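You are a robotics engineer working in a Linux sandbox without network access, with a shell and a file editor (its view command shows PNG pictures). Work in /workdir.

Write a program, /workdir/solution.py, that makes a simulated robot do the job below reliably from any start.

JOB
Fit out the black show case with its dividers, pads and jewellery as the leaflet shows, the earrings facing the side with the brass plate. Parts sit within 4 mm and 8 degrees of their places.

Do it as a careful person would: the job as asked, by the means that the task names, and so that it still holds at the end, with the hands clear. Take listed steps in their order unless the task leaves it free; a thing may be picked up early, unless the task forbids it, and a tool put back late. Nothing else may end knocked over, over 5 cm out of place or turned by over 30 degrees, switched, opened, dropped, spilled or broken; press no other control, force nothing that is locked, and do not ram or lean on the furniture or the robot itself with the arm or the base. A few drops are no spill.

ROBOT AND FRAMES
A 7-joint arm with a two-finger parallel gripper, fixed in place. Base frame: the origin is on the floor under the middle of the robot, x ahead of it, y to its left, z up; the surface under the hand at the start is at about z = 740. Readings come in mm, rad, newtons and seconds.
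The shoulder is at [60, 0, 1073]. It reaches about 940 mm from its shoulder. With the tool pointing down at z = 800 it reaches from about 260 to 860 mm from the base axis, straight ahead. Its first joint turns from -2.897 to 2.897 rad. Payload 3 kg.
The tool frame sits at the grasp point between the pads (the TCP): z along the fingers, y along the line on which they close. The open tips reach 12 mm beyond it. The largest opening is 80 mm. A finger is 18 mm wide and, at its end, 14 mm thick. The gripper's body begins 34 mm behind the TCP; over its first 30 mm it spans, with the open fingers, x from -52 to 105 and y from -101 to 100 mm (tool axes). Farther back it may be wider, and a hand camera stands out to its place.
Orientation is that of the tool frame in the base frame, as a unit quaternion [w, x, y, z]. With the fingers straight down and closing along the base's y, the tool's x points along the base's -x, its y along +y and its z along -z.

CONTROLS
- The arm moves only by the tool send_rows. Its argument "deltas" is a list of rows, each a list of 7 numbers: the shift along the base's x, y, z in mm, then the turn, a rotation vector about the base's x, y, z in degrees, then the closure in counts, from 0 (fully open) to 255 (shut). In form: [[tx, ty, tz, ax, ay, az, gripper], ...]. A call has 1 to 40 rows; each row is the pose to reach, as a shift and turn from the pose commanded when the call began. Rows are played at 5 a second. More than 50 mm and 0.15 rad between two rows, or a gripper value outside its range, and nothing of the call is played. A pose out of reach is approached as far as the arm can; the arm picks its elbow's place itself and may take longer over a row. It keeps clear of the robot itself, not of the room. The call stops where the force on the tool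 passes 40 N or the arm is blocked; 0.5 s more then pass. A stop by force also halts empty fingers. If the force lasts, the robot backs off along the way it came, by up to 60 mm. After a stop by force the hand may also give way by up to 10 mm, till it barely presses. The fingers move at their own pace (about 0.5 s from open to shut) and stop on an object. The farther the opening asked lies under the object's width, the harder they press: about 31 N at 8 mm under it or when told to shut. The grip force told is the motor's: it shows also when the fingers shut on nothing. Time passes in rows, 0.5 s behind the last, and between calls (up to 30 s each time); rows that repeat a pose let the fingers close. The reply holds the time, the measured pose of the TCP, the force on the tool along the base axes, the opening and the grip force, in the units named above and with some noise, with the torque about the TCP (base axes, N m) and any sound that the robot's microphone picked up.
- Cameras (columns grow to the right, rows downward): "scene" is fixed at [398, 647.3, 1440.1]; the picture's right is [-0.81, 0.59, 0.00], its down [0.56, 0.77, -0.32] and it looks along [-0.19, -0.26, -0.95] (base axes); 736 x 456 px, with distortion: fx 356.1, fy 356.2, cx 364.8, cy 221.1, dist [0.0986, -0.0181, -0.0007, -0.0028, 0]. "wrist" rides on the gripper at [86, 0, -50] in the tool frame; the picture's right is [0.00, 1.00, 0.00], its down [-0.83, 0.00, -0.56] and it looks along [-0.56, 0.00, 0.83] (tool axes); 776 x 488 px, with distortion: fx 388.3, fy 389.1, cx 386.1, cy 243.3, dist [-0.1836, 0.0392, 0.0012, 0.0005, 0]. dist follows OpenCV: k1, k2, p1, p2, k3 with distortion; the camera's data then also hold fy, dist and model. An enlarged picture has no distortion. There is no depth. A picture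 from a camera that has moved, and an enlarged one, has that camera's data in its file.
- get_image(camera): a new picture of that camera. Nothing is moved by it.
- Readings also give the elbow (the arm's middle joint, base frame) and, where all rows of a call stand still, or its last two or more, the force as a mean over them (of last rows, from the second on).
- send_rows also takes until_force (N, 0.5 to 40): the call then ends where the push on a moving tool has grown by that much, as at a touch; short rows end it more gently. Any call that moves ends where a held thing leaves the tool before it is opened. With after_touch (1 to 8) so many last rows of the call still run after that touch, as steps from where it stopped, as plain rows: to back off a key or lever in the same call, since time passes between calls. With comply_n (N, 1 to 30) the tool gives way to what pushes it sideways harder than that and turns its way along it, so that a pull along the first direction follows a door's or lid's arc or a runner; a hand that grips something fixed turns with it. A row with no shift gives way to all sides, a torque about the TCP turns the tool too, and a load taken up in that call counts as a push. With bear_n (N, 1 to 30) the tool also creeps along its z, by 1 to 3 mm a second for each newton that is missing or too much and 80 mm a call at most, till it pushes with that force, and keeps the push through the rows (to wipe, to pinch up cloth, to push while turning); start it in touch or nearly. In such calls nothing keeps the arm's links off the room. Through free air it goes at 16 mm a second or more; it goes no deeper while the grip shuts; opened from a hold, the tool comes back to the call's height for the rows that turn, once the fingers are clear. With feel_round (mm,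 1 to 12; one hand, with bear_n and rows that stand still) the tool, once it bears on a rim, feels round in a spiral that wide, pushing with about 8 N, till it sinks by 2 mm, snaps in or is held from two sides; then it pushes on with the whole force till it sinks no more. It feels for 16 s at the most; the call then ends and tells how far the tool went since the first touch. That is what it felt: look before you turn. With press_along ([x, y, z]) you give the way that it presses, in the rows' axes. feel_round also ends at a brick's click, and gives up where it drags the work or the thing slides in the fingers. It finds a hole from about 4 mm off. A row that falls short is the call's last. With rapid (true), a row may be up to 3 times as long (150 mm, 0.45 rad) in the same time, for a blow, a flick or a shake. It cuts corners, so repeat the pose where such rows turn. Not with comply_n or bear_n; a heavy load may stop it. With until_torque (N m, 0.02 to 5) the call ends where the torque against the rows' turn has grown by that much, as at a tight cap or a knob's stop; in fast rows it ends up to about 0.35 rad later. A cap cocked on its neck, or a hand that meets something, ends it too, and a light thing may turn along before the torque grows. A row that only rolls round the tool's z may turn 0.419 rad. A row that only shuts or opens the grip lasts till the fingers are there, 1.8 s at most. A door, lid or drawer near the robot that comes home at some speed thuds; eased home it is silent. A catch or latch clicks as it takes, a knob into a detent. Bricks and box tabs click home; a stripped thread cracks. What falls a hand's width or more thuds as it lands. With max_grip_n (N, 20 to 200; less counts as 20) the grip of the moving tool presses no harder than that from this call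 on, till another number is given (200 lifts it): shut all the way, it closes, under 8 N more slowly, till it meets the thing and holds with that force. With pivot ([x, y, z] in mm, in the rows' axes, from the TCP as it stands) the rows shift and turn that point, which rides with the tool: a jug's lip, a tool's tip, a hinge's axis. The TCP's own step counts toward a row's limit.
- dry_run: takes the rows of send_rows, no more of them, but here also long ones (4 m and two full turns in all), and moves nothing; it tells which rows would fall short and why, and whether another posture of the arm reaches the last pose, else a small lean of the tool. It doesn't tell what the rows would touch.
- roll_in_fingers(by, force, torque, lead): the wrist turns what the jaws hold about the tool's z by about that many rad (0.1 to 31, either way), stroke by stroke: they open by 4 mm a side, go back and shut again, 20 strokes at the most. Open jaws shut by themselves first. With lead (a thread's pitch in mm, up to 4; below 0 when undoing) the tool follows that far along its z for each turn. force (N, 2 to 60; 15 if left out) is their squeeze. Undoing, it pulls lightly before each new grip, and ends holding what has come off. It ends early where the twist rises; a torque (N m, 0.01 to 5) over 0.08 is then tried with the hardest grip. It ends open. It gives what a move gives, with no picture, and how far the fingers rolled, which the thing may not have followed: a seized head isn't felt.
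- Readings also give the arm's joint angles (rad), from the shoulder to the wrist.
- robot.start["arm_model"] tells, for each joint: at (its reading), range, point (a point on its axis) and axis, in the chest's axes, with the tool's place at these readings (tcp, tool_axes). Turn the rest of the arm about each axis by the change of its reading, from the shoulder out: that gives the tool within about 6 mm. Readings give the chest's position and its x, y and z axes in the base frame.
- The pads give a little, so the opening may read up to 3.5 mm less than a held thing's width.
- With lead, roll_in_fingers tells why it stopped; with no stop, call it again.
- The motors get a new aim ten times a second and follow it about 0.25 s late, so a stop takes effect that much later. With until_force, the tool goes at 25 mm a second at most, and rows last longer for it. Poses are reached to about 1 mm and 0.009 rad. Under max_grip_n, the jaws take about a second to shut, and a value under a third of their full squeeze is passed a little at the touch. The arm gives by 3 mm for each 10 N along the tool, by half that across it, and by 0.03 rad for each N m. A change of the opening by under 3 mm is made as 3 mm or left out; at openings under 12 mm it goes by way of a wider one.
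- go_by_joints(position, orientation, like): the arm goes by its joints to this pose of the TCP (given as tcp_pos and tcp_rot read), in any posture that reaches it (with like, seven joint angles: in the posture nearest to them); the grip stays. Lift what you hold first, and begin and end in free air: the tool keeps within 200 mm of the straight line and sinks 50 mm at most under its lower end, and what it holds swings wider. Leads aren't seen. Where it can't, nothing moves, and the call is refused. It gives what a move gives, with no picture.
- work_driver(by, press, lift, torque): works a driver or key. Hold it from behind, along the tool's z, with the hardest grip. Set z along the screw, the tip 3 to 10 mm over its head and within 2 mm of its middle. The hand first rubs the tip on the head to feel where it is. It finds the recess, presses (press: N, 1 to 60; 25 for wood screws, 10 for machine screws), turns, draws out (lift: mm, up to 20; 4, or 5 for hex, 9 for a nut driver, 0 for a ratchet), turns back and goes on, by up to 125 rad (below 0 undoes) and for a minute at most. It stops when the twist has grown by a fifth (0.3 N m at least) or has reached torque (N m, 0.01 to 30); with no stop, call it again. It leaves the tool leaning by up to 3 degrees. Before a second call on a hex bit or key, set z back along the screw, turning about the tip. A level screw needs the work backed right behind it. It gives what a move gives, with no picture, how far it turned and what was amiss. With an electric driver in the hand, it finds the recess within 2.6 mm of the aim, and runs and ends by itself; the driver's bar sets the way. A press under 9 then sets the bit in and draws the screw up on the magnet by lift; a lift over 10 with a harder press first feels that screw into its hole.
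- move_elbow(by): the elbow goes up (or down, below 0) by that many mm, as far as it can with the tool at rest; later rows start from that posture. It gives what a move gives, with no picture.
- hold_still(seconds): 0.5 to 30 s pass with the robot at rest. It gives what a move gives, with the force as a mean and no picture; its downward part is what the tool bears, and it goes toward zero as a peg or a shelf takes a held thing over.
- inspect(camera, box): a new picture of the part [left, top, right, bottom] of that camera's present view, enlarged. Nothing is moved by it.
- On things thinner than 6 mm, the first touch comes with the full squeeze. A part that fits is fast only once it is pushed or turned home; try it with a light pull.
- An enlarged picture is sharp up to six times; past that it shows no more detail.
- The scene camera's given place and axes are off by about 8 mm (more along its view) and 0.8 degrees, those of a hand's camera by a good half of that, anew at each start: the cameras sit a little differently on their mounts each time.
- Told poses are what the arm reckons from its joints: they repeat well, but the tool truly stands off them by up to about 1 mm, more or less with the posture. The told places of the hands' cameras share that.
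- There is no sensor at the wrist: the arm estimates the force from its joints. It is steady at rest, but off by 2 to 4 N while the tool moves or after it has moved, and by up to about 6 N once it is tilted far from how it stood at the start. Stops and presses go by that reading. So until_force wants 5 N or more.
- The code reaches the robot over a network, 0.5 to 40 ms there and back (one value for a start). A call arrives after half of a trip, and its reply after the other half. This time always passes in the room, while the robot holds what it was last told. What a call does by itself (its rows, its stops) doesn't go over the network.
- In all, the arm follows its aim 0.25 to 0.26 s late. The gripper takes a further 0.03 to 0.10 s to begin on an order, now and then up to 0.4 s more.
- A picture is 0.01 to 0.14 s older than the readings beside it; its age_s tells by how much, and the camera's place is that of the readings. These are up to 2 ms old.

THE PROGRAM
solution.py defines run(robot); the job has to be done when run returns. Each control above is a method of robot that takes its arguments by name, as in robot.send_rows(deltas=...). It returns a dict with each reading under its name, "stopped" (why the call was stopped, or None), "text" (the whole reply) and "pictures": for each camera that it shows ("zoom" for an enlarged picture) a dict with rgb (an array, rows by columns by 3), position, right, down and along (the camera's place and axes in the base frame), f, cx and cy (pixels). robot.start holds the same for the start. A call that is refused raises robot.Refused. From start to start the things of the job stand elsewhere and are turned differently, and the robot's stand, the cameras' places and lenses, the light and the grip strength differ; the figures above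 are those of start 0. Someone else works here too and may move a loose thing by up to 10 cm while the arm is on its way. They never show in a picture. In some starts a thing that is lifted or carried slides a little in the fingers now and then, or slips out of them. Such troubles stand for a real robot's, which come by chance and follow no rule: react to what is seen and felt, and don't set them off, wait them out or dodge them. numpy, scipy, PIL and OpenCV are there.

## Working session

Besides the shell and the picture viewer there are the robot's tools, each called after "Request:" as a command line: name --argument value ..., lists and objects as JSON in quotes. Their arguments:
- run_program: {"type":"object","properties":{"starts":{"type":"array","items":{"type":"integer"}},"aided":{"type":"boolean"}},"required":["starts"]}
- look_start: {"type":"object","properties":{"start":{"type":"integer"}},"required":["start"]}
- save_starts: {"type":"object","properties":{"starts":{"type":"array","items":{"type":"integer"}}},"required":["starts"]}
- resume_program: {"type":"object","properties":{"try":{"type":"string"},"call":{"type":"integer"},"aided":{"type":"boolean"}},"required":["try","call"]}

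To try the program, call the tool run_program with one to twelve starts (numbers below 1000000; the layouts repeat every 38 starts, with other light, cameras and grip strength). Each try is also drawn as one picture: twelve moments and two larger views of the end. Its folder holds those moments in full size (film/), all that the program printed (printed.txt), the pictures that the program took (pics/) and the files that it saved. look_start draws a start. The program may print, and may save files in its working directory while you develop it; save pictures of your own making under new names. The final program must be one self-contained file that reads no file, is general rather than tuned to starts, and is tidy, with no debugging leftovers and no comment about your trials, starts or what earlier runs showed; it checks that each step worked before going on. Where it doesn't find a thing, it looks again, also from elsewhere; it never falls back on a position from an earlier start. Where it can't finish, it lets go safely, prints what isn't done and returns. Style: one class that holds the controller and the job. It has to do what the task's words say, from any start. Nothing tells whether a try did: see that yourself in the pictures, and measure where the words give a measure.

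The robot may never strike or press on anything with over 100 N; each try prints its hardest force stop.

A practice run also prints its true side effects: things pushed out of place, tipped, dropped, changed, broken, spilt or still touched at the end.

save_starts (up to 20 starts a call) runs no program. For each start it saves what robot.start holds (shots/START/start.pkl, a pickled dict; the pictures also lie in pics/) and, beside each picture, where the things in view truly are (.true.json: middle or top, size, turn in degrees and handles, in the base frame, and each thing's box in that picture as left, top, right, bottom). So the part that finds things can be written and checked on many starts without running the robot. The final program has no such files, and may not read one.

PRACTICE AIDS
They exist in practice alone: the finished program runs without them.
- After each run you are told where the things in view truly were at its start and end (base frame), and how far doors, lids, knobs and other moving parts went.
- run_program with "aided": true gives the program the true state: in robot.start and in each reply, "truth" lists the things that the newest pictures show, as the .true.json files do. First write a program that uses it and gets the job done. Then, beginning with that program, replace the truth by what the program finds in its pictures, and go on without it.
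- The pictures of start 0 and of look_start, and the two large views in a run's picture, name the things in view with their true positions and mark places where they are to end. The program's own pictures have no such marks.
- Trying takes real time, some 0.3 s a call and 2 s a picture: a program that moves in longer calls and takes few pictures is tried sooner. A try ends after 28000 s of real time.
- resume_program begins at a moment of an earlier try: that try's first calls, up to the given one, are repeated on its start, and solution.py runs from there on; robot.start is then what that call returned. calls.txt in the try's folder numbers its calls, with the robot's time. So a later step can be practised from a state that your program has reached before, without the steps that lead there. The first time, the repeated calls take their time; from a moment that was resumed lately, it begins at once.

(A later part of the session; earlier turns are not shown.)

```bash
cd /workdir; ls; wc -l src/*.py w/*.py; cat src/a_geometry.py
```

```text
pics
runs
shots
solution.py
src
start0
w
   387 src/a_geometry.py
   260 src/b_vision.py
   192 src/c_arm.py
   307 src/d_find.py
   328 src/e_job.py
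  1474 w/_all.py
    42 w/base.py
    11 w/build.py
    31 w/cal.py
    37 w/collect.py
    75 w/dev.py
    10 w/ed.py
    21 w/geo.py
    54 w/geo2.py
    23 w/geo3.py
    90 w/lib.py
     7 w/main.py
    49 w/main_e1.py
    58 w/main_e2.py
    33 w/main_s.py
    13 w/main_x.py
    13 w/mont.py
     4 w/show.py
    10 w/t1.py
     7 w/t10.py
    21 w/t11.py
     7 w/t12.py
    12 w/t13.py
    16 w/t14.py
    10 w/t15.py
    17 w/t16.py
    10 w/t17.py
    11 w/t18.py
    21 w/t19.py
    12 w/t2.py
    15 w/t20.py
    17 w/t21.py
    11 w/t22.py
    14 w/t23.py
    11 w/t24.py
    21 w/t25.py
    16 w/t26.py
    23 w/t3.py
    21 w/t4.py
    34 w/t5.py
    35 w/t6.py
    11 w/t7.py
    20 w/t8.py
    33 w/t9.py
     7 w/tr.py
    70 w/v0.py
    19 w/world.py
  4051 total
"""Fits out the black show case with dividers, pads and jewellery as its leaflet shows.

The parts are found with the hand camera, first by colour and outline and then by fitting the
edges of their shapes. A held part and its place are measured in one picture just before the
part goes in. Lengths are in mm and angles in rad; a pose is a 4 x 4 matrix.
"""
from itertools import product
from types import SimpleNamespace

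import cv2
import numpy as np
from scipy.ndimage import gaussian_filter1d
from scipy.optimize import least_squares
from scipy.spatial.transform import Rotation

DEG = np.pi / 180
UP = np.array([0.0, 0.0, 1.0])
TOOL_DOWN = np.diag([-1.0, 1.0, -1.0])


# ---------------------------------------------------------------- poses

def turn(vector):
    return Rotation.from_rotvec(vector).as_matrix()


def turn_vector(matrix):
    return Rotation.from_matrix(matrix[:3, :3]).as_rotvec()


def pose_of(position=(0, 0, 0), axes=np.eye(3)):
    pose = np.eye(4)
    pose[:3, :3], pose[:3, 3] = axes, position
    return pose


def flat(x, y, z, yaw=0.0):
    return pose_of((x, y, z), turn(UP * yaw))


def twist(six):
    return pose_of(six[:3], turn(six[3:6]))


def inverse(pose):
    return pose_of(-pose[:3, :3].T @ pose[:3, 3], pose[:3, :3].T)


def carry(pose, points):
    return np.asarray(points, float) @ pose[:3, :3].T + pose[:3, 3]


def shifted(pose, shift):
    return pose_of(pose[:3, 3] + shift, pose[:3, :3])


def heading(vector):
    return np.arctan2(vector[1], vector[0])


def tilt_of(pose):
    return np.arccos(np.clip(pose[2, 2], -1, 1))


def levelled(pose):
    return flat(*pose[:3, 3], heading(pose[:3, 0]))


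def unit(vectors):
    return vectors / (np.linalg.norm(vectors, axis=-1, keepdims=True) + 1e-12)


def swing(start, end):
    """The rotation vector of the shortest turn from one direction to another."""
    axis = np.cross(start, end)
    return unit(axis) * np.arctan2(np.linalg.norm(axis), np.dot(start, end))


def tool_axes(yaw, lean=0.0):
    """Fingers down with the camera looking towards yaw; a lean swings the tips that way."""
    return turn(UP * yaw) @ turn([0, -lean, 0]) @ TOOL_DOWN


# ---------------------------------------------------------------- shapes
# A solid is a row [normal, offset] for each of its faces. An edge sample is a row of its
# point, its tangent and the normals of the two faces that meet there.

def box(low, high):
    return np.c_[np.vstack([np.eye(3), -np.eye(3)]), np.r_[high, -np.array(low, float)]]


def prism(radius, bottom, top):
    angles = np.arange(12) * np.pi / 6
    walls = np.c_[np.cos(angles), np.sin(angles), np.zeros(12), np.full(12, radius)]
    return np.vstack([walls, [0, 0, 1, top], [0, 0, -1, -bottom]])


def line(start, end, normal, other, spacing=4.0):
    start, end = np.array(start, float), np.array(end, float)
    count = max(2, round(np.linalg.norm(end - start) / spacing))
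    steps = (np.arange(count)[:, None] + 0.5) / count
    return np.c_[start + (end - start) * steps,
                 np.tile(np.r_[unit(end - start), normal, other], (count, 1))]


def box_edges(low, high, spacing=4.0, foot=True):
    corners, edges = np.array([low, high], float), []
    for along, first, second in product(range(3), (0, 1), (0, 1)):
        a, b = [axis for axis in range(3) if axis != along]
        if b == 2 and second == 0 and not foot:
            continue
        start, end = corners[0].copy(), corners[1].copy()
        start[a] = end[a] = corners[first, a]
        start[b] = end[b] = corners[second, b]
        trim = (end - start) * 0.08 if end[along] - start[along] < 12 else unit(end - start)
        edges.append(line(start + trim, end - trim, np.eye(3)[a] * (2 * first - 1),
                          np.eye(3)[b] * (2 * second - 1), spacing))
    return np.vstack(edges)


def rectangle(half_x, half_y, frame, spacing):
    """The edges of a rectangle that is drawn on the frame's plane."""
    corners = carry(frame, [(x * half_x, y * half_y, 0) for x, y in ((-1, -1), (1, -1), (1, 1), (-1, 1))])
    return np.vstack([line(corners[k - 1], corners[k], frame[:3, 2], frame[:3, 2], spacing) for k in range(4)])


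def circle(radius, z, normal, other, count=36):
    """Normals are given as (outward, upward)."""
    angles = np.arange(count) * 2 * np.pi / count
    out = np.c_[np.cos(angles), np.sin(angles), np.zeros(count)]
    return np.c_[out * radius + UP * z, np.cross(UP, out),
                 out * normal[0] + UP * normal[1], out * other[0] + UP * other[1]]


def cone_outline(cone, eye):
    """The two lines along which a cone (radius, z, radius, z) is seen to end."""
    r0, z0, r1, z1 = cone
    reach = (r0 + (r1 - r0) * (eye[2] - z0) / (z1 - z0)) / max(np.hypot(*eye[:2]), 1e-6)
    edges = [np.zeros((0, 12))]
    for side in (1, -1) if abs(reach) < 0.9 else ():
        angle = heading(eye) + side * np.arccos(reach)
        out = np.array([np.cos(angle), np.sin(angle), 0])
        edges.append(line(out * r0 + UP * z0, out * r1 + UP * z1, unit(eye), unit(eye), 2.5))
    return np.vstack(edges)


def shape(kind, half, height, solids, edges, cones=(), turns=1, outline=None, bore=0.0):
    """The origin is under the middle of the foot.

    turns counts the yaws that look alike (0 for a band); the outline is what shows from above.
    """
    outline = rectangle(*half, flat(0, 0, height), 3) if outline is None else outline
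    return SimpleNamespace(kind=kind, half=np.array(half, float), height=height, solids=solids,
                           edges=np.vstack(edges), cones=cones, turns=turns, outline=outline, bore=bore)


def case_shape():
    (x, y), (a, b), top = CASE_OUTER, CASE_INNER, CASE_HEIGHT
    solids, edges = [box((-x, -y, 0), (x, y, CASE_FLOOR))], []
    slots = [(s * a, 0, (s, 0, 0)) for s in (1, -1)]
    slots += [(q * PITCH / 2, s * b, (0, s, 0)) for s, q in product((1, -1), repeat=2)]
    for s in (1, -1):
        solids += [box((min(s * a, s * x), -y, 0), (max(s * a, s * x), y, top)),
                   box((-x, min(s * b, s * y), 0), (x, max(s * b, s * y), top))]
        edges += [line((3 - x, s * y, top), (x - 3, s * y, top), UP, UP),
                  line((s * x, 3 - y, top), (s * x, y - 3, top), UP, UP)]
        for u, v in ((3 - a, -45), (-35, 35), (45, a - 3)):
            edges.append(line((u, s * b, top), (v, s * b, top), (0, -s, 0), (0, -s, 0)))
        for u, v in ((3 - b, -5), (5, b - 3)):
            edges.append(line((s * a, u, top), (s * a, v, top), (-s, 0, 0), (-s, 0, 0)))
    for u, v, out in slots:
        mouth, out = np.array([u, v, top]), np.array(out, float)
        side = np.cross(UP, out)
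        edges.append(line(mouth + 3.9 * out - side, mouth + 3.9 * out + side, UP, UP))
        edges += [line(mouth + s * side + out, mouth + s * side + 3 * out, UP, UP)
                  for s in (2.3, -2.3)]
    return shape("case", CASE_OUTER, top, solids, edges, turns=2)


def divider_shape(kind, half, notches):
    low, high = (-half, -2, 0), (half, 2, DIVIDER_HEIGHT)
    edges = box_edges(low, high, 3.0)
    for x in notches:
        edges = edges[np.abs(edges[:, 0] - x) > 4.5]
    ends = [line((s * half, -1.2, high[2]), (s * half, 1.2, high[2]), UP, (s, 0, 0), 0.4)
            for s in (1, -1)]
    return shape(kind, (half, 2), DIVIDER_HEIGHT, [box(low, high)], [edges, *ends], turns=2)


def pad_shape(kind, height, solids, edges, cones=(), turns=4):
    low, high = (-PAD_HALF, -PAD_HALF, 2.0), (PAD_HALF, PAD_HALF, PAD_TOP)
    return shape(kind, (PAD_HALF, PAD_HALF), height, [box(low, high), *solids],
                 [box_edges(low, high, 3.0), *edges], cones, turns,
                 rectangle(PAD_HALF, PAD_HALF, flat(0, 0, PAD_TOP), 3))


def cream_shape():
    bars = [((-27, a, PAD_TOP), (27, b, 19)) for a, b in ((1.42, 9.95), (-9.95, -1.42))]
    return pad_shape("cream", 19, [box(*bar) for bar in bars],
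                     [box_edges(*bar, 3.0, foot=False) for bar in bars], turns=2)


def band_shape(kind, inner, lip, outer, height):
    top = [circle(lip, height, (0, 1), (0, 1)), circle(inner, height, (0, 1), (0, 1))]
    foot = [circle(inner, 0, (-1, 0), (-1, 0))] + [circle(outer, 0, (1, 0), (1, 0))] * (lip == outer)
    return shape(kind, (outer, outer), height, [prism(outer, 0, height)], top + foot, turns=0,
                 outline=np.vstack(top), bore=inner)


def card_shape():
    """The earrings hang on the side of -y."""
    low, high = (-25, -1, 0), (25, 1, 64)
    ends = [line((s * 25, -0.6, z), (s * 25, 0.6, z), UP * (z - 1) / 63, (s, 0, 0), 0.3)
            for s, z in product((1, -1), (0, 64))]
    return shape("card", (25, 1), 64, [box(low, high)], [box_edges(low, high, 3.0), *ends])


def slab_shape(kind, half_x, half_y, height):
    low, high = (-half_x, -half_y, 0), (half_x, half_y, height)
    return shape(kind, (half_x, half_y), height, [box(low, high)], [box_edges(low, high, foot=False)], turns=2)


def card_holder_shape():
    bars = [((-124.8, a, 0), (124.8, b, 14)) for a, b in ((1.5, 18), (-18, -1.5))]
    return shape("card holder", (124.8, 18), 14, [box(*bar) for bar in bars],
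                 [box_edges(*bar) for bar in bars], turns=2)


def board_shape():
    cloth = rectangle(415.8, 165.8, flat(0, 0, BOARD_HEIGHT), 8)
    return shape("board", (420, 170), BOARD_HEIGHT, [box((-420, -170, 0), (420, 170, BOARD_HEIGHT))],
                 [cloth], turns=2, outline=cloth)


def leaflet_shape():
    sheet = pose_of((0, 0, 136), turn([60 * DEG, 0, 0]))
    wedge = np.vstack([box((-212, -80, 0), (212, 110, 268)), [*sheet[:3, 2], sheet[:3, 2] @ sheet[:3, 3]]])
    return shape("leaflet", (210, 80), 268, [wedge],
                 [rectangle(210, 150.5, sheet, 10), rectangle(49, 33.5, sheet @ flat(100.7, -104.5, 0), 5)])


CASE_OUTER, CASE_INNER, CASE_HEIGHT, CASE_FLOOR = (128.85, 88.85), (117.95, 77.95), 30.0, 6.0
PITCH, DIVIDER_HEIGHT, PAD_HALF, PAD_TOP = 80.0, 22.0, 37.33, 5.4
TABLE_Z, BOARD_HEIGHT = 740.0, 9.0

CASE = case_shape()
LONG = divider_shape("long", 121.35, (-PITCH / 2, PITCH / 2))
SHORT = divider_shape("short", 81.4, ())
CREAM = cream_shape()
BLUE = pad_shape("blue", 41.5, [prism(7.6, PAD_TOP, 31), prism(5.5, 31, 41.5)],
                 [circle(4.05, 41.5, (0, 1), (0, 1), 10)], [(7.6, 8, 7.6, 30), (7.25, 32, 4.4, 40.5)])
RED = pad_shape("red", 38.3, [prism(23.9, PAD_TOP, 33.2), prism(21, 33.2, 38.3)],
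                [circle(23.9, 33.2, (0.7, 0.7), (1, 0)), circle(19.9, 38.3, (0, 1), (0, 1))],
                [(23.9, 8, 23.9, 32)])
RING = band_shape("ring", 8.8, 11.1, 11.1, 8.8)
BANGLE = band_shape("bangle", 25.3, 27.1, 29.3, 11.8)
CARD = card_shape()
DIVIDER_HOLDER = slab_shape("divider holder", 55, 47, 12)
CARD_HOLDER = card_holder_shape()
BOARD = board_shape()
LEAFLET = leaflet_shape()


def alike(form, pose, other):
    """The pose that shows the shape as this one does and is turned most like the other."""
    yaw = heading((inverse(pose) @ other)[:3, 0])
    pitch = 2 * np.pi / (form.turns or 3600)
    return pose @ flat(0, 0, 0, round(yaw / pitch) * pitch)


def placed(solid, pose, grow=0.0):
    normals = solid[:, :3] @ pose[:3, :3].T
    return np.c_[normals, solid[:, 3] + normals @ pose[:3, 3] + grow]


def joined(form, others):
    """A shape together with the tops of others, each given with its pose in the first one's axes."""
    edges, solids = [form.edges], list(form.solids)
    for other, pose in others:
        turned = (other.edges.reshape(-1, 4, 3) @ pose[:3, :3].T).reshape(-1, 12)
        turned[:, :3] += pose[:3, 3]
        edges.append(turned[other.edges[:, 2] == other.height])
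        solids += [placed(solid, pose) for solid in other.solids]
    return shape(form.kind, form.half, form.height, solids, edges)


def gap(points, solids):
    """How far the points stay outside of all the solids; below zero where one is inside."""
    return min(((points @ s[:, :3].T - s[:, 3]).max(1).min() for s in solids), default=np.inf)


def hidden(eye, points, solids):
    """Which points have one of the solids between them and the eye."""
    rays, covered = points - eye, np.zeros(len(points), bool)
    for solid in solids:
        rate = rays @ solid[:, :3].T + 1e-9
        at = (solid[:, 3] - solid[:, :3] @ eye) / rate
        enter = np.where(rate < 0, at, 0).max(1)
        covered |= (enter < np.where(rate > 0, at, 1).min(1)) & (enter < 1)
    return covered


# ---------------------------------------------------------------- the hand, in the tool's axes

def finger_boxes(opening):
    boxes = []
    for x, thick, back, front in ((9, 14.5, -9, 12), (10, 22, -22, -9), (12, 30, -36, -22)):
        near, far = opening / 2, opening / 2 + thick
        boxes += [((-x, near, back), (x, far, front)), ((-x, -far, back), (x, -near, front))]
    return boxes


def skin(low, high, spacing):
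    """Points all over the outside of a box."""
    grid = np.meshgrid(*[np.linspace(a, b, int((b - a) / spacing) + 2) for a, b in zip(low, high)])
    points = np.stack(grid, -1).reshape(-1, 3)
    return points[((points == low) | (points == high)).any(1)]


HAND_BODY = np.vstack([skin((-52, -101, -110), (52, 101, -34), 12),
                       skin((52, -45, -110), (105, 45, -34), 12),
                       skin((-70, -70, -280), (70, 70, -110), 35)])
LEANS = np.array([0, 8, -8, 16, -16, 24, -24, 32, -32, 40, -40]) * DEG


def finger_points(opening):
    return np.vstack([skin(low, high, 3.5 if high[2] > 0 else 6) for low, high in finger_boxes(opening)])


def grips(yaws, width, tips, offsets=(0,), stiffness=1.0, drop=0.0):
    """Ways to hold a shape: poses of the tool in its axes, with the fingertips down to a height."""
    found = []
    for yaw, offset, lean in product(yaws, offsets, LEANS):
        axes = tool_axes(yaw * DEG, lean)
        touch = carry(flat(0, 0, 0, yaw * DEG), (-offset, 0, tips + 4 * np.cos(lean) + 9 * abs(np.sin(lean))))
        found.append(SimpleNamespace(pose=pose_of(touch - 8 * axes[:, 2], axes), width=width, drop=drop,
                                     cost=stiffness * (lean / (16 * DEG)) ** 2 + drop / 3))
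    return found


# Dividers are held off their middle, so that the camera sees their near end. Round the ends of
# a cream pad's bars the fingers don't fit into its cell, so it is let go a little above its seat.
ALL_ROUND = range(0, 360, 15)
GRIPS = {
    "long": grips((0, 180), 4, 10, (52,), 3),
    "short": grips((0, 180), 4, 10, (15,), 3),
    "cream": grips((0, 180), 19.9, 7.5) + grips((90, 270), 54, 11, drop=14),
    "blue": grips(ALL_ROUND, 15.2, 13),
    "red": grips(ALL_ROUND, 47.8, 20),
    "bangle": grips(ALL_ROUND, 57, 4, stiffness=3),
    "ring": grips(ALL_ROUND, 22.2, 1.8, stiffness=3),
    "card": grips((0, 180), 2, 55),
    "card holder": grips((0, 180), 36, 3, range(-105, 106, 15)),
}


# ---------------------------------------------------------------- the leaflet's steps

def step(form, colour, x, y, z, mouth, yaw=0.0, drop=0.0, play=0.35, sag=0.0):
    """A part's seat in the case's axes; the brass plate is at -y.

    The part meets what guides it mouth above its seat, and is let go drop above it. In the
    fingers it may hang lower by sag without that showing.
    """
    return SimpleNamespace(form=form, colour=colour, seat=flat(x, y, CASE_FLOOR + z, yaw),
                           mouth=mouth, drop=drop, play=play, sag=sag)


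RIM = CASE_HEIGHT - CASE_FLOOR
STEPS = (
    step(LONG, "pale wood", 0, 0, 0, RIM, play=0.27),
    *[step(SHORT, "pale wood", x, 0, 0, RIM, 90 * DEG, play=0.27) for x in (-40, 40)],
    *[step(CREAM, "cream", x, 40, 0, RIM) for x in (-80, 0, 80)],
    step(BLUE, "blue", -80, -40, 0, RIM),
    step(RED, "red", 0, -40, 0, RIM),
    step(BLUE, "blue", 80, -40, 0, RIM),
    step(BANGLE, "silver", 0, -40, PAD_TOP, RED.height - PAD_TOP, drop=14.5, play=0.7),
    step(RING, "gold", -80, -40, PAD_TOP, BLUE.height - PAD_TOP, drop=2, play=0.4),
    step(BANGLE, "gold", 0, -40, PAD_TOP + 12, RED.height - PAD_TOP - 12, drop=2.5, play=0.7),
    step(RING, "silver", 80, -40, PAD_TOP, BLUE.height - PAD_TOP, drop=2, play=0.4),
    *[step(CARD, colour, x, 40, 7, CREAM.height - 7, play=0.25, sag=5)
      for colour, x in (("black", 0), ("teal", 80), ("pink", -80))],
)

# Where the camera is aimed to see the whole board, given from the case as the robot sees it.
SURVEY = ((0, -100), (290, -100), (-290, -100))
WIDER_SURVEY = ((420, 30), (140, -190), (-140, -190), (-420, 30), (0, 20))
```

```bash
cd /workdir; cat src/b_vision.py
```

```text
# ---------------------------------------------------------------- pictures and edge fits

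# The logarithms of red / green and green / blue, each with its span, and the range of green.
COLOURS = {
    "cloth": ((0.26, 0.13), (0.16, 0.12), (0, 0.55)),
    "cream": ((0.09, 0.1), (0.15, 0.11), (0.42, 2)),
    "blue": ((-0.15, 0.25), (-0.5, 0.28), (0, 2)),
    "red": ((1.05, 0.45), (-0.15, 0.28), (0, 2)),
    "wood": ((0.3, 0.13), (0.46, 0.16), (0, 2)),
    "pale wood": ((0.18, 0.14), (0.31, 0.13), (0.36, 2)),
    "brass": ((0.4, 0.25), (0.85, 0.65), (0, 2)),
    "gold": ((0.25, 0.35), (1.1, 0.75), (0, 2)),
    "silver": ((0.05, 0.12), (0.03, 0.12), (0.2, 2)),
    "pink": ((0.45, 0.25), (-0.12, 0.17), (0, 2)),
    "black": ((0.07, 0.13), (0.04, 0.12), (0, 0.42)),
    "teal": ((-0.87, 0.5), (0.06, 0.25), (0, 2)),
}
CLOTH = np.array([0.395, 0.3, 0.253])


def project(view, points):
    """Pixels of points given in the camera's axes."""
    depth = np.maximum(points[..., 2], 1)
    x, y = points[..., 0] / depth, points[..., 1] / depth
    k1, k2, p1, p2, k3 = view.dist
    r = np.minimum(x * x + y * y, 3)
    gain = 1 + r * (k1 + r * (k2 + r * k3))
    return np.stack([x * gain + 2 * p1 * x * y + p2 * (r + 2 * x * x),
                     y * gain + p1 * (r + 2 * y * y) + 2 * p2 * x * y], -1) * view.focal + view.centre


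def sample(image, pixels, kind=cv2.INTER_LINEAR):
    pixels = pixels.astype(np.float32)
    return cv2.remap(image, pixels[..., 0], pixels[..., 1], kind, borderMode=cv2.BORDER_REPLICATE)


def in_sight(view, points, blockers=(), border=4):
    """Which points of the base frame lie in the picture with nothing in front of them."""
    local = carry(inverse(view.camera), points)
    pixels, size = project(view, local), np.array(view.image.shape[1::-1])
    seen = (local[:, 2] > 15) & ((pixels > border) & (pixels < size - border)).all(1)
    seen[seen] = ~hidden(view.camera[:3, 3], points[seen], [*view.fingers, *blockers])
    return seen


def visible_edges(view, form, pose, blockers):
    eye = carry(inverse(pose), view.camera[:3, 3])
    edges = np.vstack([form.edges, *[cone_outline(cone, eye) for cone in form.cones]])
    towards = unit(eye - edges[:, :3])
    away, facing = np.sort([(edges[:, 6:9] * towards).sum(1), (edges[:, 9:] * towards).sum(1)], 0)
    # An edge shows as part of the outline, or between two faces that are both well in view.
    seen = ((away < 0) & (facing > 0) | (away > 0.15)) & (np.abs((edges[:, 3:6] * towards).sum(1)) < 0.985)
    if form.bore:
        at_top = edges[:, :2] + towards[:, :2] * (form.height - edges[:, 2:3]) / towards[:, 2:]
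        seen &= (np.hypot(*edges[:, :2].T) > form.bore + 0.1) | (np.hypot(*at_top.T) < form.bore + 0.01)
    edges, own = edges[seen], [placed(solid, pose, -0.5) for solid in form.solids if not form.bore]
    return edges[in_sight(view, carry(pose, edges[:, :3]), [*own, *blockers])]


def find_edges(view, to_camera, edges, reach):
    """Seeks a step in colour up to reach pixels across each sample.

    Returns where it is, which way it runs, how clear it is and how long the sample shows.
    """
    pixels = project(view, carry(to_camera, edges[:, :3]))
    ahead = project(view, carry(to_camera, edges[:, :3] + 0.1 * edges[:, 3:6])) - pixels
    along = unit(ahead)
    across = np.c_[-along[:, 1], along[:, 0]]
    offsets = np.arange(-reach - 3, reach + 3.1, 0.5)
    rays = pixels[:, None] + across[:, None] * offsets[:, None]
    profile = np.mean([sample(view.image, rays + k * along[:, None], cv2.INTER_CUBIC)
                       for k in (-2, -1, 0, 1, 2)], 0)
    slope = 2 * gaussian_filter1d(profile, 1.6, axis=1, order=1)
    size = np.linalg.norm(slope, axis=2)
    contrast = np.linalg.norm(slope / (gaussian_filter1d(profile, 3, axis=1) + 0.06), axis=2)
    peaks = (size[:, 1:-1] > size[:, :-2]) & (size[:, 1:-1] >= size[:, 2:])
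    merit = peaks * (np.abs(offsets[1:-1]) <= reach) * np.minimum(contrast[:, 1:-1], 0.25)
    merit *= np.exp(-(offsets[1:-1] / reach) ** 2)
    rows, best = np.arange(len(edges)), merit.argmax(1) + 1
    before, at, after = size[rows, best - 1], size[rows, best], size[rows, best + 1]
    offset = offsets[best] + np.clip(0.25 * (before - after) / (before - 2 * at + after - 1e-9), -1, 1)
    clear = np.clip((contrast[rows, best] - 0.03) / 0.08, 0, 1) * (merit.max(1) > 0)
    return pixels + across * offset[:, None], across, clear, np.linalg.norm(ahead, axis=1)


def fit_edges(views, samples, model, spread, reaches, start=0.0):
    """Finds the numbers x, expected within spread of zero, that lay the samples on the edges seen.

    model(x) gives the shape's pose in each view's camera, samples(x) its visible samples there.
    Returns x and the share of the samples that lie on an edge.
    """
    spread, x, support = np.array(spread, float), np.zeros(len(spread)) + start, 0.0
    for reach in reaches:
        sets = samples(x)
        if sum(len(edges) for edges in sets) < 12:
            return x, 0.0
        found = [find_edges(view, to_camera, edges, reach) if len(edges) else None
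                 for view, to_camera, edges in zip(views, model(x), sets)]

        def misses(numbers):
            return np.concatenate([((project(view, carry(to_camera, edges[:, :3])) - hit[0]) * hit[1]).sum(1)
                                   for view, to_camera, edges, hit in zip(views, model(numbers), sets, found)
                                   if hit])

        clear, length = (np.concatenate([hit[k] for hit in found if hit]) for k in (2, 3))
        clear, miss = clear * length / length.mean(), misses(x)
        slopes = np.array([(misses(x + nudge) - miss) * 1e3 for nudge in np.diag(spread) * 1e-3]).T
        step = np.zeros(len(x))
        for _ in range(6):
            weight = clear / (1 + ((miss + slopes @ step) / (0.3 * reach)) ** 2) ** 2 * 4 / reach
            step = -np.linalg.solve(slopes.T @ (slopes * weight[:, None]) + np.eye(len(x)),
                                    slopes.T @ (weight * miss) + x / spread)
        x = x + step * spread
        support = np.mean(clear * np.exp(-((miss + slopes @ step) / 1.2) ** 2))
    return x, support


def fit_pose(views, form, pose, spread, reaches, blockers=(), pivot=None, start=0.0):
    """Fits a shape near a pose; spread holds for shifts along and turns about the pivot's axes."""
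    pivot = pose @ flat(0, 0, form.height / 2) if pivot is None else pivot
    rest, eyes = inverse(pivot) @ pose, [inverse(view.camera) for view in views]

    def moved(x):
        return pivot @ twist(x) @ rest

    x, support = fit_edges(views, lambda x: [visible_edges(v, form, moved(x), blockers) for v in views],
                           lambda x: [eye @ moved(x) for eye in eyes], spread, reaches, start)
    return moved(x), support


def edge_field(colours, blur=0.0):
    """The edges of a picture as vectors of twice their angle, up to one long."""
    colours = cv2.GaussianBlur(colours, (0, 0), blur) if blur else colours
    dx, dy = (cv2.Sobel(np.log(colours + 0.06), -1, *order) / 8 for order in ((1, 0), (0, 1)))
    field = np.dstack([(dx * dx - dy * dy).sum(2), 2 * (dx * dy).sum(2)])
    return -field / ((dx * dx + dy * dy).sum(2) + 0.07 ** 2)[..., None]


def best_fit(views, form, starts, spread, reaches, blockers=(), pivot=None, draws=2000):
    """Rates many poses scattered round the starts, fits the most likely ones and keeps the best."""
    nudges = np.random.default_rng(0).uniform(-1.4, 1.4, (draws, 6)) * spread
    turns, fits = Rotation.from_rotvec(nudges[:, 3:]).as_matrix(), []
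    fields = [cv2.GaussianBlur(view.field, (0, 0), reaches[0] / 4) for view in views]
    for start in starts:
        about, rating = start @ flat(0, 0, form.height / 2) if pivot is None else pivot, np.zeros(draws)
        for view, field in zip(views, fields):
            edges = visible_edges(view, form, start, blockers)
            edges = edges[::len(edges) // 150 + 1]
            if len(edges):
                ends = carry(inverse(about) @ start, np.vstack([edges[:, :3], edges[:, :3] + edges[:, 3:6]]))
                ends = ends @ turns.transpose(0, 2, 1) + nudges[:, None, :3]
                pixels, ahead = np.split(project(view, carry(inverse(view.camera) @ about, ends)), 2, 1)
                (u, v), found = unit(ahead - pixels).transpose(2, 0, 1), sample(field, pixels)
                agreement = found[..., 0] * (u * u - v * v) + found[..., 1] * 2 * u * v
                rating += agreement @ np.linalg.norm(ahead - pixels, axis=2).mean(0)
        fits += [fit_pose(views, form, start, spread, reaches, blockers, pivot, nudge)
                 for nudge in (0.0, *nudges[np.argsort(-rating)[:5]])]
    return max(fits, key=lambda fit: fit[1])


def plan_view(view, z, step, blockers=()):
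    """The picture laid out on a level plane: its colours, its edges and where it is known."""
    eye, along = view.camera[:3, 3], view.camera[:3, 2]
    distance = (z - eye[2]) / min(along[2], -0.6)
    frame = flat(*(eye + along * distance)[:2], z, heading(view.camera[:3, 0]))
    half = np.array([1.15, 0.8]) * distance
    u, v = np.meshgrid(*[np.arange(-h, h, step) for h in half])
    points = carry(frame, np.stack([u, v, 0 * u], -1))
    known = in_sight(view, points[::3, ::3].reshape(-1, 3), blockers).reshape(u[::3, ::3].shape)
    known = np.repeat(np.repeat(known, 3, 0), 3, 1)[:u.shape[0], :u.shape[1]].astype(np.float32)
    smooth = cv2.GaussianBlur(view.image, (0, 0), 0.4 + 100 * step / distance)
    colours = sample(smooth, project(view, carry(inverse(view.camera), points)))
    return SimpleNamespace(colours=colours, field=edge_field(colours) * known[..., None], known=known,
                           corner=frame @ flat(*-half, 0))


def search(view, form, floor, colour, count, blockers=()):
    """The most likely places of a shape that stands on a level floor, as (score, pose).

    A place scores for edges along the shape's outline, and for the colour just within it only.
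    """
    size = np.hypot(*form.half)
    step = 0.33 * np.sqrt(size)
    edges = form.outline
    plan = plan_view(view, floor + edges[0, 2], step, blockers)
    paint = (tint(plan.colours, colour) * plan.known).astype(np.float32) if colour else 0 * plan.known
    layers, reach = (*plan.field.transpose(2, 0, 1), plan.known, paint), int(size / step) + 5
    best, best_yaw = np.full(paint.shape, -9, np.float32), np.zeros(paint.shape)
    for yaw in np.arange(0, 2 * np.pi / form.turns, 1.6 * step / size) if form.turns else [0.0]:
        points, tangents = edges[:, :3] @ turn(UP * yaw).T / step, edges[:, 3:6] @ turn(UP * yaw).T
        angles, inward = 2 * heading(tangents.T), 2.2 * np.cross(UP, tangents)
        kernels = np.zeros((4, 2 * reach + 1, 2 * reach + 1), np.float32)
        for layer, offset, weights in ((0, 0, np.cos(angles)), (1, 0, np.sin(angles)), (2, 0, 1),
                                       (3, inward, 1), (3, -inward, -1)):
            cells = np.round(points + offset).astype(int) + reach
            np.add.at(kernels[layer], (cells[:, 1], cells[:, 0]), weights / len(edges))
        cosine, sine, seen, painted = (cv2.filter2D(layer, -1, kernel, borderType=cv2.BORDER_CONSTANT)
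                                       for layer, kernel in zip(layers, kernels))
        score = (cosine + sine + painted) / np.maximum(seen, 0.8)
        best_yaw[score > best] = yaw
        best = np.maximum(best, score)
    found = []
    for _ in range(count):
        row, column = np.unravel_index(best.argmax(), best.shape)
        yaw = best_yaw[row, column]
        found.append((best[row, column], plan.corner @ flat(column * step, row * step, -edges[0, 2], yaw)))
        taken = cv2.boxPoints(((float(column), float(row)), tuple((2 * form.half + 10) / step), yaw / DEG))
        cv2.fillConvexPoly(best, taken.astype(np.int32), -9)
    return found


def tint(colours, name):
    """How well the colours, given as red, green and blue, match the named one: from 0 to 1."""
    red, green, blue = np.moveaxis(np.log(colours + 0.02), -1, 0)
    (warm, warm_span), (yellow, yellow_span), (darkest, lightest) = COLOURS[name]
    match = np.exp(-((red - green - warm) / warm_span) ** 4 - ((green - blue - yellow) / yellow_span) ** 4)
    return match * (colours[..., 1] >= darkest) * (colours[..., 1] <= lightest)


def colours_at(views, points, blockers=()):
    """The colours that the views show at points of the base frame, one row for each sight."""
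    colours = [sample(view.image, project(view, carry(inverse(view.camera), points))[None])[0]
               [in_sight(view, points, blockers)] for view in views]
    return np.vstack([np.zeros((0, 3)), *colours])


def find_case(view, guesses=(), blockers=()):
    """The pose of the case in a picture and how well its edges fit there."""
    places = search(view, CASE, TABLE_Z + BOARD_HEIGHT, "black", 2, blockers)
    return best_fit([view], CASE, [*guesses, *[pose for _, pose in places]], (10, 10, 9, 0.01, 0.01, 0.025),
                    (6, 4, 3, 2), blockers, draws=4000)


def calibrate(views, sightings, mount):
    """Fits the camera's place on the hand and the level pose of the case that the views show.

    The sightings are the poses of the case in the first of the views.
    """
    spread = np.array([6, 6, 6, 0.008, 0.008, 0.008, 15, 15, 8, 0.05])
    case = levelled(sightings[0])
    rim = CASE.edges[::12, :3]
    marks = [project(view, carry(inverse(view.camera) @ alike(CASE, pose, case), rim))
             for view, pose in zip(views, sightings)]

    def model(x):
        return [inverse(view.tool @ mount @ twist(x[:6])) @ case @ flat(*x[6:]) for view in views]

    def misses(x):
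        return np.r_[x / spread, np.ravel([project(view, carry(to_camera, rim)) - mark
                                           for view, to_camera, mark in zip(views, model(x), marks)]) / 3]

    x = least_squares(misses, np.zeros(10), x_scale=spread, loss="soft_l1").x
    mount, case = mount @ twist(x[:6]), case @ flat(*x[6:])
    for view in views:
        view.camera = view.tool @ mount
    edges = [visible_edges(view, CASE, case, ()) for view in views]
    x, support = fit_edges(views, lambda _: edges, model, spread, (6, 4, 3, 2))
    return mount @ twist(x[:6]), case @ flat(*x[6:]), support
```

```bash
cd /workdir; cat src/c_arm.py
```

```text
# ---------------------------------------------------------------- the controller and the job

def thing(form, colour=None):
    """Something on the table; seat is its pose in the case's axes once it has been put in."""
    name = form.kind if colour in (None, form.kind) else f"{colour} {form.kind}"
    return SimpleNamespace(name=name, form=form, colour=colour, pose=None, seat=None)


class ShowCaseFitter:
    """Moves the arm, keeps track of the things on the table and does the job."""

    def __init__(self, robot):
        self.robot = robot
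        self.grip = 0
        self.note(robot.start)
        self.aim = self.tool
        picture = robot.start["pictures"]["wrist"]
        self.told_mount = inverse(self.tool) @ pose_of(picture["position"], self.camera_axes(picture))
        self.mount, self.gain = self.told_mount, np.ones(3, np.float32)
        model = robot.start["arm_model"]
        self.shoulder = np.add(robot.start["chest position"], model["point"][1])
        low, high = model["range"][6]
        self.yaw_range = (-high + 0.1, -low - 0.1)

        self.table_z, self.middle = TABLE_Z, None
        self.facing = heading(self.tool[:3, 3] - self.shoulder)
        self.case, self.board, self.leaflet = thing(CASE), thing(BOARD, "cloth"), thing(LEAFLET)
        self.divider_holder, self.card_holder = thing(DIVIDER_HOLDER, "wood"), thing(CARD_HOLDER, "wood")
        self.parts = [thing(step.form, step.colour) for step in STEPS]
        self.things = [self.case, self.board, self.leaflet, self.divider_holder, self.card_holder, *self.parts]
        self.held = self.hold = self.gripped = None
        self.holder_home = None

    # ------------------------------------------------------------ readings

    def note(self, reply):
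        w, x, y, z = reply["tcp_rot"]
        self.tool = pose_of(reply["tcp_pos"], Rotation.from_quat([x, y, z, w]).as_matrix())
        self.force = np.array(reply["force"], float)
        self.opening, self.elbow = reply["grip_width"], np.array(reply["elbow"])
        self.stopped = reply["stopped"]

    @staticmethod
    def camera_axes(picture):
        axes = np.array([picture["right"], picture["down"], picture["along"]]).T
        return Rotation.from_matrix(axes).as_matrix()

    def look(self):
        """A picture of the hand camera, with the arm at rest."""
        self.note(self.robot.hold_still(seconds=0.5))
        picture = self.robot.get_image(camera="wrist")["pictures"]["wrist"]
        # The camera's axes are told more finely than the tool's.
        self.tool = pose_of(self.tool[:3, 3], self.camera_axes(picture) @ self.told_mount[:3, :3].T)
        image = picture["rgb"].astype(np.float32) / 255 * self.gain
        return SimpleNamespace(
            image=image, field=edge_field(image, 0.8), tool=self.tool, camera=self.tool @ self.mount,
            focal=np.array([picture["f"], picture.get("fy", picture["f"])]),
            centre=np.array([picture["cx"], picture["cy"]]), dist=picture.get("dist", np.zeros(5)), places={},
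            fingers=[placed(box(*corners), self.tool, 1.2) for corners in finger_boxes(self.opening)])

    # ------------------------------------------------------------ reach and clearance

    def lean_and_yaw(self, pose):
        """Splits the tool's turn; the yaw is unwrapped the way the last joint can go."""
        lean = swing(-UP, pose[:3, 2])
        middle = heading(pose[:3, 3] - self.shoulder) + np.mean(self.yaw_range)
        yaw = heading((turn(-lean) @ pose[:3, :3] @ TOOL_DOWN)[:, 0])
        return lean, middle + (yaw - middle + np.pi) % (2 * np.pi) - np.pi

    def arm_shape(self, pose):
        """The distance from the shoulder to the wrist, and the angle of the sixth joint."""
        arm = pose[:3, 3] - 207 * pose[:3, 2] - self.shoulder
        along = arm @ pose[:3, 2]
        across = np.linalg.norm(arm - along * pose[:3, 2]) - 88
        stretch = np.hypot(across, along)
        forearm = np.arccos(np.clip((392.8 ** 2 + stretch ** 2 - 326.6 ** 2) / (2 * 392.8 * stretch), -1, 1))
        return stretch, np.arctan2(across, along) - forearm - 0.2115

    def in_reach(self, pose):
        yaw = self.lean_and_yaw(pose)[1] - heading(pose[:3, 3] - self.shoulder)
        stretch, bend = self.arm_shape(pose)
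        return 195 < stretch < 710 and bend > -0.45 and self.yaw_range[0] < yaw < self.yaw_range[1]

    def reaches(self, *poses):
        """Asks the arm whether it can go through these poses."""
        path = [pose for start, end in zip((self.aim, *poses), poses)
                for pose in self.between(start, end, 300, 0.8)]
        try:
            return "fall short" not in self.robot.dry_run(deltas=self.rows(path))["text"]
        except self.robot.Refused:
            return False

    def solids(self, without=(), grow=0.0):
        """What is known to stand in the room, less these things and the one in the hand."""
        return [placed(solid, item.pose, grow) for item in self.things
                if item.pose is not None and not any(item is other for other in (self.held, *without))
                for solid in item.form.solids]

    def room(self, poses, points, without=()):
        """How far points that ride with the tool stay clear of everything at these poses."""
        points = np.vstack([carry(pose, points) for pose in poses])
        return min(gap(points, self.solids(without)), points[:, 2].min() - self.table_z)

    def hand_points(self):
        load = [carry(self.hold, self.held.form.edges[:, :3])] if self.held else []
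        return np.vstack([HAND_BODY, finger_points(self.opening)[::3], *load])

    # ------------------------------------------------------------ motion

    def between(self, start, end, step=45.0, angle=0.14):
        """Poses along a straight line, as far apart as two rows may be."""
        (lean0, yaw0), (lean1, yaw1) = self.lean_and_yaw(start), self.lean_and_yaw(end)
        shift = end[:3, 3] - start[:3, 3]
        count = np.ceil(max(np.linalg.norm(shift) / step, 1,
                            (np.linalg.norm(lean1 - lean0) + abs(yaw1 - yaw0)) / angle))
        return [pose_of(start[:3, 3] + k * shift,
                        turn(lean0 + k * (lean1 - lean0)) @ tool_axes(yaw0 + k * (yaw1 - yaw0)))
                for k in np.arange(1, count + 1) / count]

    def rows(self, poses):
        return [[*map(float, pose[:3, 3] - self.aim[:3, 3]),
                 *map(float, turn_vector(pose[:3, :3] @ self.aim[:3, :3].T) / DEG), self.grip]
                for pose in poses]

    def follow(self, poses, **options):
        """Plays the poses as rows and tells whether the arm got to the last one."""
        for first in range(0, len(poses), 40):
            part = poses[first:first + 40]
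            reply = self.robot.send_rows(deltas=self.rows(part), **options)
            self.note(reply)
            self.aim = part[-1]
            if self.stopped or "out of reach" in reply["text"]:
                self.aim = self.tool
                return False
        return True

    def move(self, pose, step=45.0, **options):
        return self.follow(self.between(self.aim, pose, step), **options)

    def rise(self, height, step=10.0):
        return self.move(shifted(self.aim, UP * height), step)

    def open_to(self, opening):
        grip = int(np.clip(round(255 * (1 - opening / 80)), 0, 255))
        if grip != self.grip:
            self.grip = grip
            self.follow([self.aim])

    def travel(self, pose):
        """Goes up, across and down to a pose, as low as the things on the way allow."""
        points, step = self.hand_points(), 35.0 if self.held else 45.0

        def raised(corner, height):
            return shifted(corner, UP * max(0.0, self.table_z + height - carry(corner, points)[:, 2].min()))

        hub = pose_of(self.shoulder * (1, 1, 0) + turn(UP * self.facing) @ (480, 0, self.table_z + 120))
        for hubs, height in product(((), (self.aim, pose)), range(64, 200, 22)):
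            corners = [raised(corner, height) for corner in
                       (self.aim, *[pose_of(hub[:3, 3], end[:3, :3]) for end in hubs], pose)]
            across = [p for start, end in zip(corners, corners[1:]) for p in self.between(start, end, step)]
            needed = min(14, self.room(corners[:1], points) - 1, self.room(corners[-1:], points) - 1)
            if all(map(self.in_reach, across)) and self.room(across, points) > max(needed, 4):
                return self.follow(self.between(self.aim, corners[0], 20) + across
                                   + self.between(corners[-1], pose, 20))
        return False

    def lift_elbow(self):
        """Brings the elbow back up when it has wandered to a side."""
        aside = unit(np.cross(UP, self.tool[:3, 3] - 207 * self.tool[:3, 2] - self.shoulder))
        if abs(aside @ (self.elbow - self.shoulder)) > 70:
            self.dev("elbow", aside @ (self.elbow - self.shoulder))
            self.note(self.robot.move_elbow(by=300))
            self.dev("elbow", aside @ (self.elbow - self.shoulder), self.tool, self.aim)

    def camera_pose(self, target, distance, yaw, slant):
        """The tool's pose that has the camera look at a point, slant off the vertical."""
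        axes = tool_axes(yaw, slant - np.arccos(self.mount[2, 2]))
        return pose_of(target - axes @ carry(self.mount, (0, -0.08 * distance, distance)), axes)

    def view_of(self, target, distance, yaws, slants=(30, 38, 46, 54, 62, 20, 10), without=()):
        """A picture of a point from the first of these sides that the hand can get to."""
        for yaw, slant in product(yaws, slants):
            pose = self.camera_pose(np.array(target), distance, yaw, slant * DEG)
            eye = carry(pose, self.mount[:3, 3])
            if (self.in_reach(pose) and self.room([pose], self.hand_points()) > 14
                    and not hidden(eye, np.array([target]) + 8 * UP, self.solids(without, -1))[0]
                    and self.reaches(pose) and self.travel(pose)):
                self.lift_elbow()
                return self.look()
        return None
```

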